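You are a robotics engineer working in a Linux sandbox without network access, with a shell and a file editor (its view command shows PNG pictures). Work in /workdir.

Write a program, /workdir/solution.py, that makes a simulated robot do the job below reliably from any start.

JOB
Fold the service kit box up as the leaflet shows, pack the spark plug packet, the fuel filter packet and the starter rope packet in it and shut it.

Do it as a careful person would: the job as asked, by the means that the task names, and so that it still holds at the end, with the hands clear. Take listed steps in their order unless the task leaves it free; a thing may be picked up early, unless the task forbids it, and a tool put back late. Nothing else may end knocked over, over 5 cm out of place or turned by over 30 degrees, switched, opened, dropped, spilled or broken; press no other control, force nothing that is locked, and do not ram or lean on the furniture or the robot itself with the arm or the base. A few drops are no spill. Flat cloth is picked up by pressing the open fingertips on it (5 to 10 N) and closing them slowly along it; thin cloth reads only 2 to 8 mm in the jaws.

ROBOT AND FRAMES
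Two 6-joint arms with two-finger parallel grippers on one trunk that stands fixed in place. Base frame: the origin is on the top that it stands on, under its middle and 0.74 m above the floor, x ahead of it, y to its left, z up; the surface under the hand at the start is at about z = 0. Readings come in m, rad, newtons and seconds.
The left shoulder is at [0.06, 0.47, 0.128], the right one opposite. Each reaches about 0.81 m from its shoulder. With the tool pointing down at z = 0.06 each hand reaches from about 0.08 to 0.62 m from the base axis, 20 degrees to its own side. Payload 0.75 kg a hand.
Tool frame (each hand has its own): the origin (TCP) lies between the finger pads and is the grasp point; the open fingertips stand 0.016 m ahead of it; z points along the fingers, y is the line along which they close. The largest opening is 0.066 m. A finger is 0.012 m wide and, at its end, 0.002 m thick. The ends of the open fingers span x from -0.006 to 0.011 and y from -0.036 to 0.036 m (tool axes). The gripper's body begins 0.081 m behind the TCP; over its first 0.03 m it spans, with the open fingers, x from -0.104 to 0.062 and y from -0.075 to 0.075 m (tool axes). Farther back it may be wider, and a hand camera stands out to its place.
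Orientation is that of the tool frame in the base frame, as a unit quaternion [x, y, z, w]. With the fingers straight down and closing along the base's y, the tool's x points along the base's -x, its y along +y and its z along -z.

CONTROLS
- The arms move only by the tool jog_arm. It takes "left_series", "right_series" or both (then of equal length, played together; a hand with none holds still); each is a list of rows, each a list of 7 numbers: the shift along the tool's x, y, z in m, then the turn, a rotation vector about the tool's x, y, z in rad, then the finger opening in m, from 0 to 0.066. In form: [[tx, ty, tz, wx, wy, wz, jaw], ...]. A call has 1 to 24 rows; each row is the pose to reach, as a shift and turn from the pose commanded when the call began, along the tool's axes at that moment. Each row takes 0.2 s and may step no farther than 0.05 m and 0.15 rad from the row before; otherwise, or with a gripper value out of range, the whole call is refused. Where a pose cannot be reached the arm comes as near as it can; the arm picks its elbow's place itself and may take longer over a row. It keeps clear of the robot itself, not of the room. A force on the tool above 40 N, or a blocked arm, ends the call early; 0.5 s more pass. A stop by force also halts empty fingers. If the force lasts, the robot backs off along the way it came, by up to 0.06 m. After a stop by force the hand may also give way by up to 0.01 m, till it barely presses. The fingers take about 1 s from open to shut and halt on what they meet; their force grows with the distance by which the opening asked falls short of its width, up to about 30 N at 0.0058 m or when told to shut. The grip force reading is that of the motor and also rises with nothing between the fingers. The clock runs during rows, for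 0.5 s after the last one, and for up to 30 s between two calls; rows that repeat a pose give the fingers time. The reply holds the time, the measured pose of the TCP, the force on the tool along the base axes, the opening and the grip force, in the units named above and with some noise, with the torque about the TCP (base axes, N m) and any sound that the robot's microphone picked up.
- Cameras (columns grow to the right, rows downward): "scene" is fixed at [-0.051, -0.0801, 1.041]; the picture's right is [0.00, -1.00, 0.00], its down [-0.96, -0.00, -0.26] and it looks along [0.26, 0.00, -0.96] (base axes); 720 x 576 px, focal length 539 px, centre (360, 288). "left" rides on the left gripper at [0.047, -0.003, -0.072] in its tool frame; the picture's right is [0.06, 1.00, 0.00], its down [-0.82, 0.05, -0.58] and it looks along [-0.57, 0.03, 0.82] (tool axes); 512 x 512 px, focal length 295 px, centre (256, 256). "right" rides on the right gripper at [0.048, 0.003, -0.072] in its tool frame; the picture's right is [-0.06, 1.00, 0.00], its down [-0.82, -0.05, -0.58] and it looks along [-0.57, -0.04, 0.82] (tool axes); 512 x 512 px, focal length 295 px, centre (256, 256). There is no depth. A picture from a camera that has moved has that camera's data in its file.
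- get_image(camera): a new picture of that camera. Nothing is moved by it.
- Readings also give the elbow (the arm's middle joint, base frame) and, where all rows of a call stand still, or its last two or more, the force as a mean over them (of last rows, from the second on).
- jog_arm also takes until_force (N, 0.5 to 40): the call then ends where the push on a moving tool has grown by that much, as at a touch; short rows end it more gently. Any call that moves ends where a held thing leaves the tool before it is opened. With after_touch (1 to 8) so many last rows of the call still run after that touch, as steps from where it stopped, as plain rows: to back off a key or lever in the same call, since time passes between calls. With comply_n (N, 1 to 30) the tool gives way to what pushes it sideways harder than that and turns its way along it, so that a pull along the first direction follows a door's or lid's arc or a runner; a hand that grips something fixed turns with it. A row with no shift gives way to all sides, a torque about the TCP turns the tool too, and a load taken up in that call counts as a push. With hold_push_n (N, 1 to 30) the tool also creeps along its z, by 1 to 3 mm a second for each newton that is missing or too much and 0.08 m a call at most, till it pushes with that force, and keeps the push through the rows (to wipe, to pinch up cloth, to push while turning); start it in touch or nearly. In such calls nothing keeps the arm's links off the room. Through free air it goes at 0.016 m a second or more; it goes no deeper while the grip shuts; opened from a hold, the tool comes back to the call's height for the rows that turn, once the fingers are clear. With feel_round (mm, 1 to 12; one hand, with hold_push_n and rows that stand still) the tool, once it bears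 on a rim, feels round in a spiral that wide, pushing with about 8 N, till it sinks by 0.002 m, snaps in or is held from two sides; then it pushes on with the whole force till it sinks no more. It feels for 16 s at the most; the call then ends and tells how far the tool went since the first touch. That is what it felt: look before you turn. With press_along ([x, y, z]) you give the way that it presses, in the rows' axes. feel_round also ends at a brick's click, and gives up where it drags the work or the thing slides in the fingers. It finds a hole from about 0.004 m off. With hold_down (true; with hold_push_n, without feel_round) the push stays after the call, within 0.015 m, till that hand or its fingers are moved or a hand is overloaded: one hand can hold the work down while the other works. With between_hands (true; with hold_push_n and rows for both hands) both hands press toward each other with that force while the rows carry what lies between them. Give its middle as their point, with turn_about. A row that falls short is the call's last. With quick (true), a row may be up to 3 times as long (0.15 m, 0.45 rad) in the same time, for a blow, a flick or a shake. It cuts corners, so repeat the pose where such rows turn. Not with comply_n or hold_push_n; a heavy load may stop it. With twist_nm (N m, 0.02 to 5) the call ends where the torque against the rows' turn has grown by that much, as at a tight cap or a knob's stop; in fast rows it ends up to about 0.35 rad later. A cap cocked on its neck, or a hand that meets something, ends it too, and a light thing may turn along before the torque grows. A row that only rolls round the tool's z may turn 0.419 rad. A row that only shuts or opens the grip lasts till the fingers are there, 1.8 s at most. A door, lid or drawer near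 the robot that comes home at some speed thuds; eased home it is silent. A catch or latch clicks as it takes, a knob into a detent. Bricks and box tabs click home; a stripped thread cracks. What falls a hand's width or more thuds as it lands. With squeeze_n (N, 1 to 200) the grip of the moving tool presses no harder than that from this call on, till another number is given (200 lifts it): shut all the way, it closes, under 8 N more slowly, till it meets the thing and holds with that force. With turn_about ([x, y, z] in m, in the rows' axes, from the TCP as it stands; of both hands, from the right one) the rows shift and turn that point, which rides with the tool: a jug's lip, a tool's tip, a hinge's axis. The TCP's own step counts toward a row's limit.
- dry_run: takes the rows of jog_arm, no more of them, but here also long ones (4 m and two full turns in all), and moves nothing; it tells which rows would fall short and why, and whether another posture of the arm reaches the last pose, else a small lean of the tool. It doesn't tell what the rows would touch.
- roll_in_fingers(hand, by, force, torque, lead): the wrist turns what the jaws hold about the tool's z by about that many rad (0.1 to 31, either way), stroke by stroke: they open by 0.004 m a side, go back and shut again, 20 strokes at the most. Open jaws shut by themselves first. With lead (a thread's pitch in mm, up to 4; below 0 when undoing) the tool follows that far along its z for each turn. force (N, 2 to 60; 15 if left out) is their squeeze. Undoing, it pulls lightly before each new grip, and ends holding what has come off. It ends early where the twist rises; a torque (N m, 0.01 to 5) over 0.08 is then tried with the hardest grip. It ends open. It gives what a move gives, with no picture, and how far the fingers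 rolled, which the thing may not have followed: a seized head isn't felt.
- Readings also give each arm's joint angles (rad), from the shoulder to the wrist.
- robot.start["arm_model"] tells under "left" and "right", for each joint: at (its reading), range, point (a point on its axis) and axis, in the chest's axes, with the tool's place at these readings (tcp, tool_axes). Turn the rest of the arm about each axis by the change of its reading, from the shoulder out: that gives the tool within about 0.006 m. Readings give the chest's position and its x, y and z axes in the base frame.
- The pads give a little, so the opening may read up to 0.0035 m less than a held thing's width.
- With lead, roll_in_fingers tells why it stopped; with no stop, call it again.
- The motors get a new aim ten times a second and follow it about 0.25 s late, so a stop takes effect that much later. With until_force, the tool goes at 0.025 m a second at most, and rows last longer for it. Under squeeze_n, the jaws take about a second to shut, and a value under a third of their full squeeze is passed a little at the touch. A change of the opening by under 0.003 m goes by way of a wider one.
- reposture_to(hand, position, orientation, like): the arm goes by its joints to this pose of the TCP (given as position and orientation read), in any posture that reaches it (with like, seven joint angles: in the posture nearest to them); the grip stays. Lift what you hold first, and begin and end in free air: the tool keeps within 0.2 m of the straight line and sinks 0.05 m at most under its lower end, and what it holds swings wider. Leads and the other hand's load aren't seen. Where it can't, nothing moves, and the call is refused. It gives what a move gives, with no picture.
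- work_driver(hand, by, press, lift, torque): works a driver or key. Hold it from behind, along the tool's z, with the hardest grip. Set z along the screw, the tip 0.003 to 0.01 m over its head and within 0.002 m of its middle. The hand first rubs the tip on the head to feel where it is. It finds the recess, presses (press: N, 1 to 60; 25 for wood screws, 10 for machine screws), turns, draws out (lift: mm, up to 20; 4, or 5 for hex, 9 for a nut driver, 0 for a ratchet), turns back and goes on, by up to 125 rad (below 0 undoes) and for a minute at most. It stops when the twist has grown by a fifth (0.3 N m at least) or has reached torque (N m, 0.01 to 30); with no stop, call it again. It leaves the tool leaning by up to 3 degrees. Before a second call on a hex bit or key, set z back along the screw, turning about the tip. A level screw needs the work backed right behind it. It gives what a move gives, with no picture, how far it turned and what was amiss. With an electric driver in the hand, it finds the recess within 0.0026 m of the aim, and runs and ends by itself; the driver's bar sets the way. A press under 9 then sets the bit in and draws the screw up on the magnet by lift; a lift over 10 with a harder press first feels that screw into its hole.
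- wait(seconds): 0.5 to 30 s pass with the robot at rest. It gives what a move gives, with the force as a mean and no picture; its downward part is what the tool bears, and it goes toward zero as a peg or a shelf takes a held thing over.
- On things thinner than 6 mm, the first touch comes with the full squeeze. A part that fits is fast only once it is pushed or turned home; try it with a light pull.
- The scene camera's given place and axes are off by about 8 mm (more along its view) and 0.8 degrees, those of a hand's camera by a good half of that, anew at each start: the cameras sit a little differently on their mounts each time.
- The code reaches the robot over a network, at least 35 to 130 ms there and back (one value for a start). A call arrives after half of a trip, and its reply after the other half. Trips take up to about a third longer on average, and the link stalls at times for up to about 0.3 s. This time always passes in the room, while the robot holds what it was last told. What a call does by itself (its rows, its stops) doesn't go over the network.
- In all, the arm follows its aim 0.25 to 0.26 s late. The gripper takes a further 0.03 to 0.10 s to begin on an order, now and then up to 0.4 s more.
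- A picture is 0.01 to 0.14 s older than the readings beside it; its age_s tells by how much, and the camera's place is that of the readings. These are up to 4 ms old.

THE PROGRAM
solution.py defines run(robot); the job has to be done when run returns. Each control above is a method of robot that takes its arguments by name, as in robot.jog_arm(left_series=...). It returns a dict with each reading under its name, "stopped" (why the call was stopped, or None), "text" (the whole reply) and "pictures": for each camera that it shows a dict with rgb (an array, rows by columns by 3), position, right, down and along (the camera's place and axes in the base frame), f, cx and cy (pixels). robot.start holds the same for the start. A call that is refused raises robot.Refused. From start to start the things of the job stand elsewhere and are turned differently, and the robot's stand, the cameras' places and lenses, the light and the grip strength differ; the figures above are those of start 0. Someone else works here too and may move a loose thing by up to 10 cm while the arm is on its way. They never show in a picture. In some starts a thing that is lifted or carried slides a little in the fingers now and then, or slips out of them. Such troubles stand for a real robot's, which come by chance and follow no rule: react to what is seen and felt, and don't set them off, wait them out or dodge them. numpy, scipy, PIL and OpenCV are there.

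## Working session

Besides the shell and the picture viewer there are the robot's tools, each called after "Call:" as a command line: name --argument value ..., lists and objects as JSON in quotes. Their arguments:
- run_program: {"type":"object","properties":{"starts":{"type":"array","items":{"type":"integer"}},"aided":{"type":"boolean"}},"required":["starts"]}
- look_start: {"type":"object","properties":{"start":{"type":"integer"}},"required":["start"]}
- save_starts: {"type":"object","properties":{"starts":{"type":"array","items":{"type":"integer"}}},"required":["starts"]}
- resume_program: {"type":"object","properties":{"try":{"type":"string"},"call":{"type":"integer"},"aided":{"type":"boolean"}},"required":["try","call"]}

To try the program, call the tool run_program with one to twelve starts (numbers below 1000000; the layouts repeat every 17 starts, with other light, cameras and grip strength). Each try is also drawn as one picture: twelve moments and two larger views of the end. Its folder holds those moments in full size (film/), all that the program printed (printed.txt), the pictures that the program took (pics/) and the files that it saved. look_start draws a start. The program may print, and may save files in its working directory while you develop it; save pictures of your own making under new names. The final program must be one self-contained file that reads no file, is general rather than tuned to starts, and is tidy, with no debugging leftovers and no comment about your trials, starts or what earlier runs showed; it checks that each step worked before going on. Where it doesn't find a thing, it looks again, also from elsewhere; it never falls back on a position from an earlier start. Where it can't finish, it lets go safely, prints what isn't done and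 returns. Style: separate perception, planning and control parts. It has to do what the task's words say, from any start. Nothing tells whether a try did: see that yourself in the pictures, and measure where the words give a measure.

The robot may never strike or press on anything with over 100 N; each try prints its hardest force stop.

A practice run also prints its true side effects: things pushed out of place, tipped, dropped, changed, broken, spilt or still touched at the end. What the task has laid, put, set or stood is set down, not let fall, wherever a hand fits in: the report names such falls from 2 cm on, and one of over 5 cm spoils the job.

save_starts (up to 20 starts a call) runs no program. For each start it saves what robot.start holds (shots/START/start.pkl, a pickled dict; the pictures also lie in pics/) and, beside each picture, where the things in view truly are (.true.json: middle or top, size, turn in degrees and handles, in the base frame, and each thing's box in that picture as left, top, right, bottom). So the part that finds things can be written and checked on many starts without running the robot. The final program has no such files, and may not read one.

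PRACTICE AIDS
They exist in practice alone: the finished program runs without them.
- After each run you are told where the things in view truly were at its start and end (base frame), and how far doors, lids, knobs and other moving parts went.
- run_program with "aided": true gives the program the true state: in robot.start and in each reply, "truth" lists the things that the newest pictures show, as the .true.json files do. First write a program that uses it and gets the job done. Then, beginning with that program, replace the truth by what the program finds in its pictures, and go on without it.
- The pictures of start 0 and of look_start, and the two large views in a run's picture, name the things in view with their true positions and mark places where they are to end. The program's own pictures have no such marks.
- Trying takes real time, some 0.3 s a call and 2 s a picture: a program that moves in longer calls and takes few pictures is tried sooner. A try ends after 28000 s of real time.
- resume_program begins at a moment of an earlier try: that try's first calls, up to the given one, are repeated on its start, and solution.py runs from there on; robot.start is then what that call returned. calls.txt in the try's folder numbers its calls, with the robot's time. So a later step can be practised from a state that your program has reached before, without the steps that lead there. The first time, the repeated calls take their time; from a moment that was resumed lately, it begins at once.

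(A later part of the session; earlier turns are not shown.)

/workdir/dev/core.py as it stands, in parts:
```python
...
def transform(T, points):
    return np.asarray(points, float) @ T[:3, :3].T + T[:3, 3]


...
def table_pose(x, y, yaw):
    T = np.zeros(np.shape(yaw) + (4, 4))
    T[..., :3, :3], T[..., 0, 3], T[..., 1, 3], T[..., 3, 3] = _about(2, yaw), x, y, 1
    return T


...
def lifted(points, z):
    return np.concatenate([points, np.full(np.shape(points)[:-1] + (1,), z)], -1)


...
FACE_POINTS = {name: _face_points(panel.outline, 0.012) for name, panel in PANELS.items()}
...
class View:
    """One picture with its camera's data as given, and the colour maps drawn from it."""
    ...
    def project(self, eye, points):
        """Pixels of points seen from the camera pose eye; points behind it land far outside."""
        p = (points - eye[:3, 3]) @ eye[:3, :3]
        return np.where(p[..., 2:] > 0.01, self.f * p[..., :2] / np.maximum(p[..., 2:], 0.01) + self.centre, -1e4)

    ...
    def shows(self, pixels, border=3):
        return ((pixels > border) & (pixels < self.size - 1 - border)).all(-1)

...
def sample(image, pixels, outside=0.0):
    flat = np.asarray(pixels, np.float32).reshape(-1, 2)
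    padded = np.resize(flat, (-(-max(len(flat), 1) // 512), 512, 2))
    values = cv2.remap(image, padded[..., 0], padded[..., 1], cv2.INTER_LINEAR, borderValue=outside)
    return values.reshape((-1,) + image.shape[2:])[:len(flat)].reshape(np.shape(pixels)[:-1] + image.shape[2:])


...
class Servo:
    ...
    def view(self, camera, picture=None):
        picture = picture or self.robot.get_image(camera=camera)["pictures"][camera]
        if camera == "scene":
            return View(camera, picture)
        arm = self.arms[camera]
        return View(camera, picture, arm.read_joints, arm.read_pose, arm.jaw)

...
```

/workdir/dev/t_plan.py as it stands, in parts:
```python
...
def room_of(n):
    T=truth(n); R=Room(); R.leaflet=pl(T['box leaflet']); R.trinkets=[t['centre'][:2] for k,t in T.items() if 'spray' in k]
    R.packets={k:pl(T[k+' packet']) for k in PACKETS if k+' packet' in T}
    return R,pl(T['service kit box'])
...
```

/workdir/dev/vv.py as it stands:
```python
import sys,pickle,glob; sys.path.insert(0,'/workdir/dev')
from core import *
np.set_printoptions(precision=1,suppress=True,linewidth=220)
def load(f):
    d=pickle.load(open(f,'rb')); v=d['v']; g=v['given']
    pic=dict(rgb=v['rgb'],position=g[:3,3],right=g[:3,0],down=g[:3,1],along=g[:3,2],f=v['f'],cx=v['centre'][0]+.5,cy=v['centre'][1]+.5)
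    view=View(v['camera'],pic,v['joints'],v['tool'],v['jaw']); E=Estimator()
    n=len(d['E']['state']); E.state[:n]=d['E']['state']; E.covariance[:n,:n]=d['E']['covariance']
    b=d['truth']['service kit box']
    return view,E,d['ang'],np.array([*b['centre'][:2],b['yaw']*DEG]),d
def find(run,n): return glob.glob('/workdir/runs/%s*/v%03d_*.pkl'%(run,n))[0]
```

View /workdir/v/m.png

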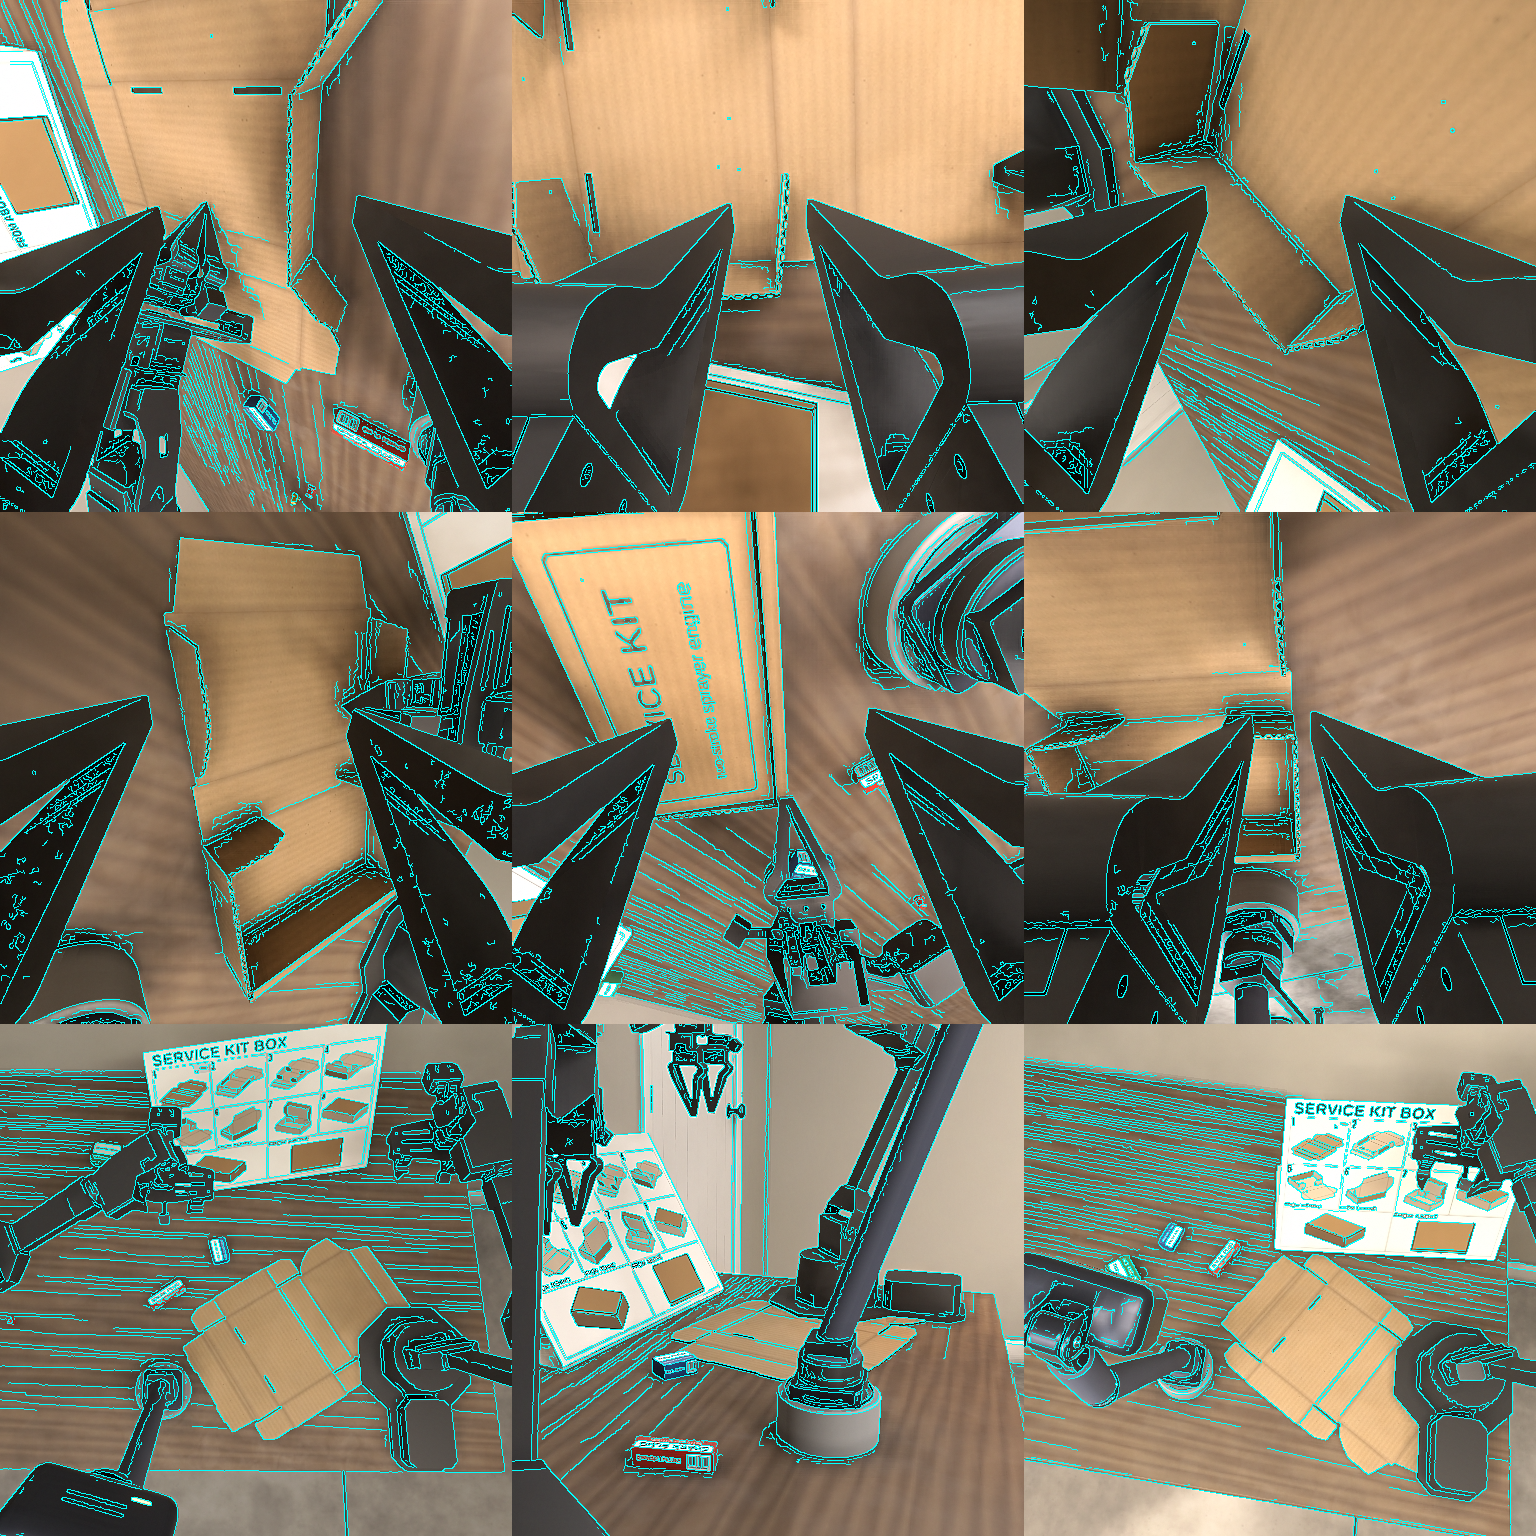

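```bash
cd /workdir && cat > /tmp/c.py <<'E'
import sys; sys.path.insert(0,'/workdir/dev')
from vv import *
from t_plan import room_of
def logs(rgb): return np.log(cv2.GaussianBlur(rgb.astype(np.float32),(0,0),1.2)+8)
def uv(L): return np.stack([L[...,0]-L[...,1],L[...,1]-L[...,2],L[...,1]],-1)
np.set_printoptions(precision=2)
ims=[]
for n in range(17):
    st=pickle.load(open('/workdir/shots/%d/start.pkl'%n,'rb')); R,place=room_of(n)
    for c in('scene','right'):
        v=View(c,st['pictures'][c]); U=uv(logs(v.rgb)); eye=v.given
        P=transform(table_pose(*place),lifted(np.vstack([FACE_POINTS['floor'],FACE_POINTS['lid']*[.6,.9]]),.003)); px=v.project(eye,P); px=px[v.shows(px)]; px=px[sample(v.robot,px)==0]
        g=np.random.default_rng(0).uniform([0.05,-.35,0],[.5,.5,0],(3000,3)); g=g[np.linalg.norm(g[:,:2]-place[:2],axis=1)>.27]; tp=v.project(eye,g); tp=tp[v.shows(tp)]; tp=tp[sample(v.robot,tp)==0]
        print(n,c,'card',np.median(sample(U,px),0) if len(px)>20 else None,'table',np.median(sample(U,tp),0) if len(tp)>20 else None,end=' | ')
    print()
for a in ['043:076','043:108','045:233','050:366','064:484','056:453']:
    r,n=a.split(':'); view,E,ang,place,d=load(find(r,int(n))); U=uv(logs(view.rgb))
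    ims.append(np.clip((U[...,1]-1.0*U[...,0])*500+100,0,255).astype(np.uint8))
for n in(0,5,9):
    rgb=pickle.load(open('/workdir/shots/%d/start.pkl'%n,'rb'))['pictures']['scene']['rgb']; U=uv(logs(rgb)); ims.append(np.clip((U[...,1]-1.0*U[...,0])*500+100,0,255).astype(np.uint8)[40:552,150:662])
cv2.imwrite('/workdir/v/m.png',cv2.resize(np.vstack([np.hstack(ims[i:i+3]) for i in range(0,len(ims),3)]),None,fx=.75,fy=.75,interpolation=cv2.INTER_AREA))
E
python /tmp/c.py
```

```text
0 scene card [0.2  0.32 5.  ] table [0.2  0.21 4.56] | 0 right card None table [0.17 0.21 4.72] | 
1 scene card [0.12 0.25 5.38] table [0.14 0.2  4.82] | 1 right card None table [0.15 0.19 4.71] | 
2 scene card [0.16 0.3  5.07] table [0.15 0.19 4.67] | 2 right card [0.2  0.31 4.9 ] table [0.19 0.2  4.49] | 
3 scene card [0.18 0.32 4.97] table [0.19 0.22 4.6 ] | 3 right card [0.18 0.32 4.93] table [0.17 0.21 4.66] | 
4 scene card [0.2  0.33 5.17] table [0.2  0.24 4.73] | 4 right card [0.22 0.3  5.2 ] table [0.21 0.2  4.88] | 
5 scene card [0.19 0.28 5.06] table [0.19 0.17 4.6 ] | 5 right card None table [0.07 0.06 5.39] | 
6 scene card [0.18 0.26 5.03] table [0.18 0.16 4.57] | 6 right card [0.21 0.3  5.17] table [0.22 0.2  4.67] | 
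7 scene card [0.2  0.28 5.15] table [0.21 0.2  4.71] | 7 right card [0.18 0.29 4.96] table [0.04 0.06 5.38] | 
8 scene card [0.16 0.31 5.21] table [0.16 0.22 4.77] | 8 right card [0.15 0.31 5.11] table [0.16 0.23 4.6 ] | 
9 scene card [0.2  0.31 5.29] table [0.21 0.25 4.74] | 9 right card None table [0.05 0.07 5.25] | 
10 scene card [0.14 0.24 5.1 ] table [0.13 0.13 4.73] | 10 right card [0.15 0.24 4.94] table [0.13 0.13 4.52] | 
11 scene card [0.2  0.31 5.19] table [0.19 0.21 4.72] | 11 right card None table [0.21 0.24 4.85] | 
12 scene card [0.27 0.35 5.01] table [0.2  0.19 4.5 ] | 12 right card None table [0.19 0.19 4.73] | 
13 scene card [0.18 0.3  4.98] table [0.18 0.21 4.57] | 13 right card None table [0.17 0.2  4.75] | 
14 scene card [0.22 0.28 5.27] table [0.22 0.21 4.78] | 14 right card [0.23 0.3  5.23] table [0.23 0.2  4.78] | 
15 scene card [0.2  0.29 5.05] table [0.2  0.21 4.54] | 15 right card [0.21 0.31 5.08] table [0.2  0.2  4.78] | 
16 scene card [0.18 0.3  5.19] table [0.17 0.2  4.78] | 16 right card None table [0.18 0.19 4.87] | 
```

View /workdir/v/m.png

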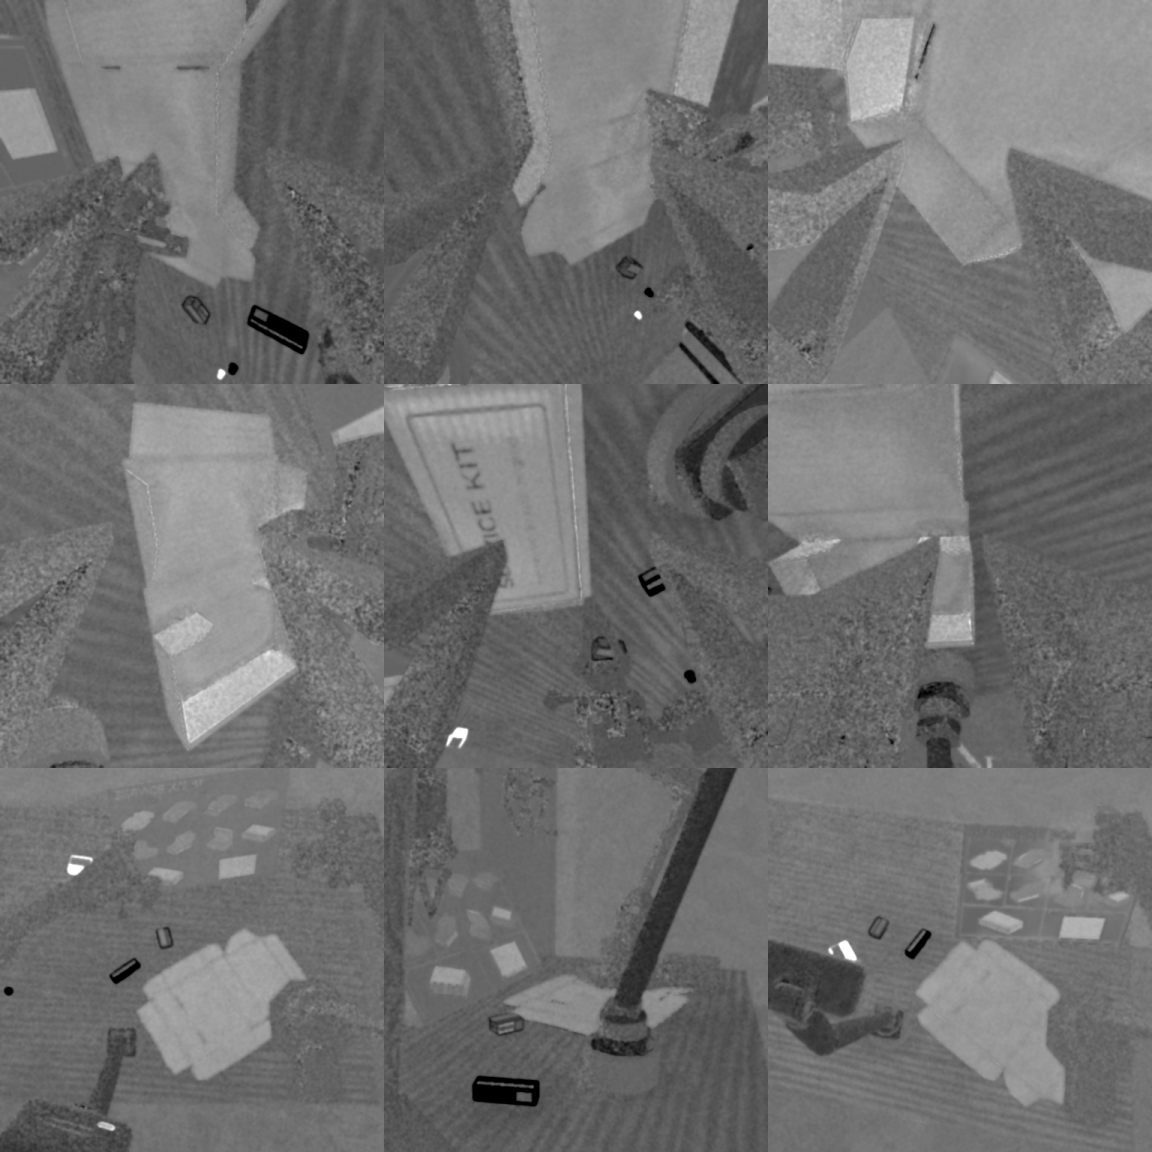

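```bash
cd /workdir && cat > /tmp/p.py <<'E'
import sys; sys.path.insert(0,'/workdir/dev')
from vv import *
import json
ims=[]
for name in ('spark plug packet','fuel filter packet','starter rope packet','red spray tip','yellow spray tip'):
    row=[]
    for n in range(17):
        for c in('left','right','scene'):
            J=json.load(open('/workdir/shots/%d/pics/000_%s.true.json'%(n,c)))
            for t in J['things']:
                if t['name']==name:
                    k=[k for k in t if 'box' in k or 'pix' in k][0]; l,tp,r,b=t[k]
                    row.append((r-l+b-tp,n,c,l,tp,r,b))
    row.sort(reverse=True); sel=row[:5]+row[len(row)//2:len(row)//2+2]+row[-2:]
    out=[]
    for _,n,c,l,tp,r,b in sel:
        im=cv2.imread('/workdir/shots/%d/pics/000_%s.png'%(n,c)); s=int(max(r-l,b-tp)*1.5)+6
        out.append(cv2.resize(cv2.getRectSubPix(im,(s,s),((l+r)/2,(tp+b)/2)),(170,170),interpolation=cv2.INTER_CUBIC))
    ims.append(np.hstack(out))
cv2.imwrite('/workdir/v/m.png',np.vstack(ims))
print(t)
E
python /tmp/p.py
```

```text
Traceback (most recent call last):
  File "/tmp/p.py", line 12, in <module>
    k=[k for k in t if 'box' in k or 'pix' in k][0]; l,tp,r,b=t[k]
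      ~~~~~~~~~~~~~~~~~~~~~~~~~~~~~~~~~~~~~~~~~~^^^
IndexError: list index out of range
```

View /workdir/v/m.png

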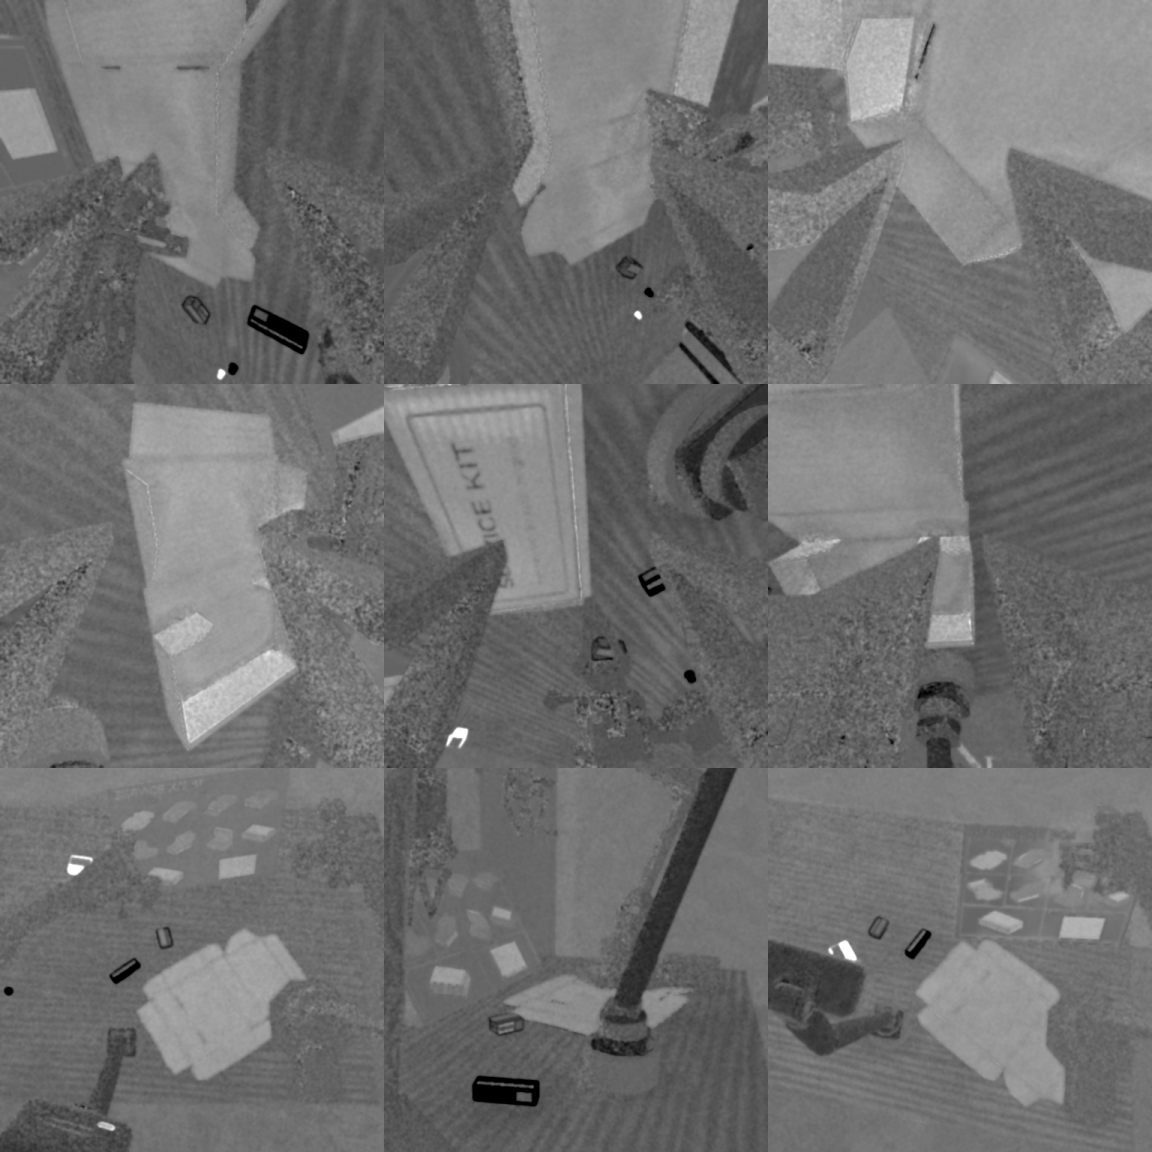

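```bash
cd /workdir && python -c "
import json; J=json.load(open('shots/0/pics/000_scene.true.json')); print(J.keys()); print([t for t in J['things'] if 'fuel' in t['name']])" && sed -i "s/k=\[k for k in t if .*\]\[0\];/k=[k for k in t if isinstance(t[k],list) and len(t[k])==4][0];/" /tmp/p.py && python /tmp/p.py
```

```text
dict_keys(['time_s', 'things'])
[{'name': 'fuel filter packet', 'centre': [0.273, -0.101, 0.01], 'size': [0.046, 0.03, 0.02], 'yaw': 14.0, 'tilt': 0, 'foot_top_z': [0.0, 0.02], 'box': [359, 253, 379, 281]}]Traceback (most recent call last):
  File "/tmp/p.py", line 12, in <module>
    k=[k for k in t if isinstance(t[k],list) and len(t[k])==4][0]; l,tp,r,b=t[k]
      ~~~~~~~~~~~~~~~~~~~~~~~~~~~~~~~~~~~~~~~~~~~~~~~~~~~~~~~~^^^
IndexError: list index out of range
```

```bash
cd /workdir && sed -i "s/if t\['name'\]==name:/if t['name']==name and 'box' in t:/" /tmp/p.py && python /tmp/p.py >/dev/null && echo ok
```

```text
Traceback (most recent call last):
  File "/tmp/p.py", line 20, in <module>
    cv2.imwrite('/workdir/v/m.png',np.vstack(ims))
                                   ~~~~~~~~~^^^^^
ValueError: all the input array dimensions except for the concatenation axis must match exactly, but along dimension 1, the array at index 0 has size 1530 and the array at index 4 has size 1190
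```

```bash
cd /workdir && sed -i "s/ims.append(np.hstack(out))/ims.append(np.hstack((out*2)[:9]))/" /tmp/p.py && python /tmp/p.py >/dev/null && echo ok
```

```text
ok
```

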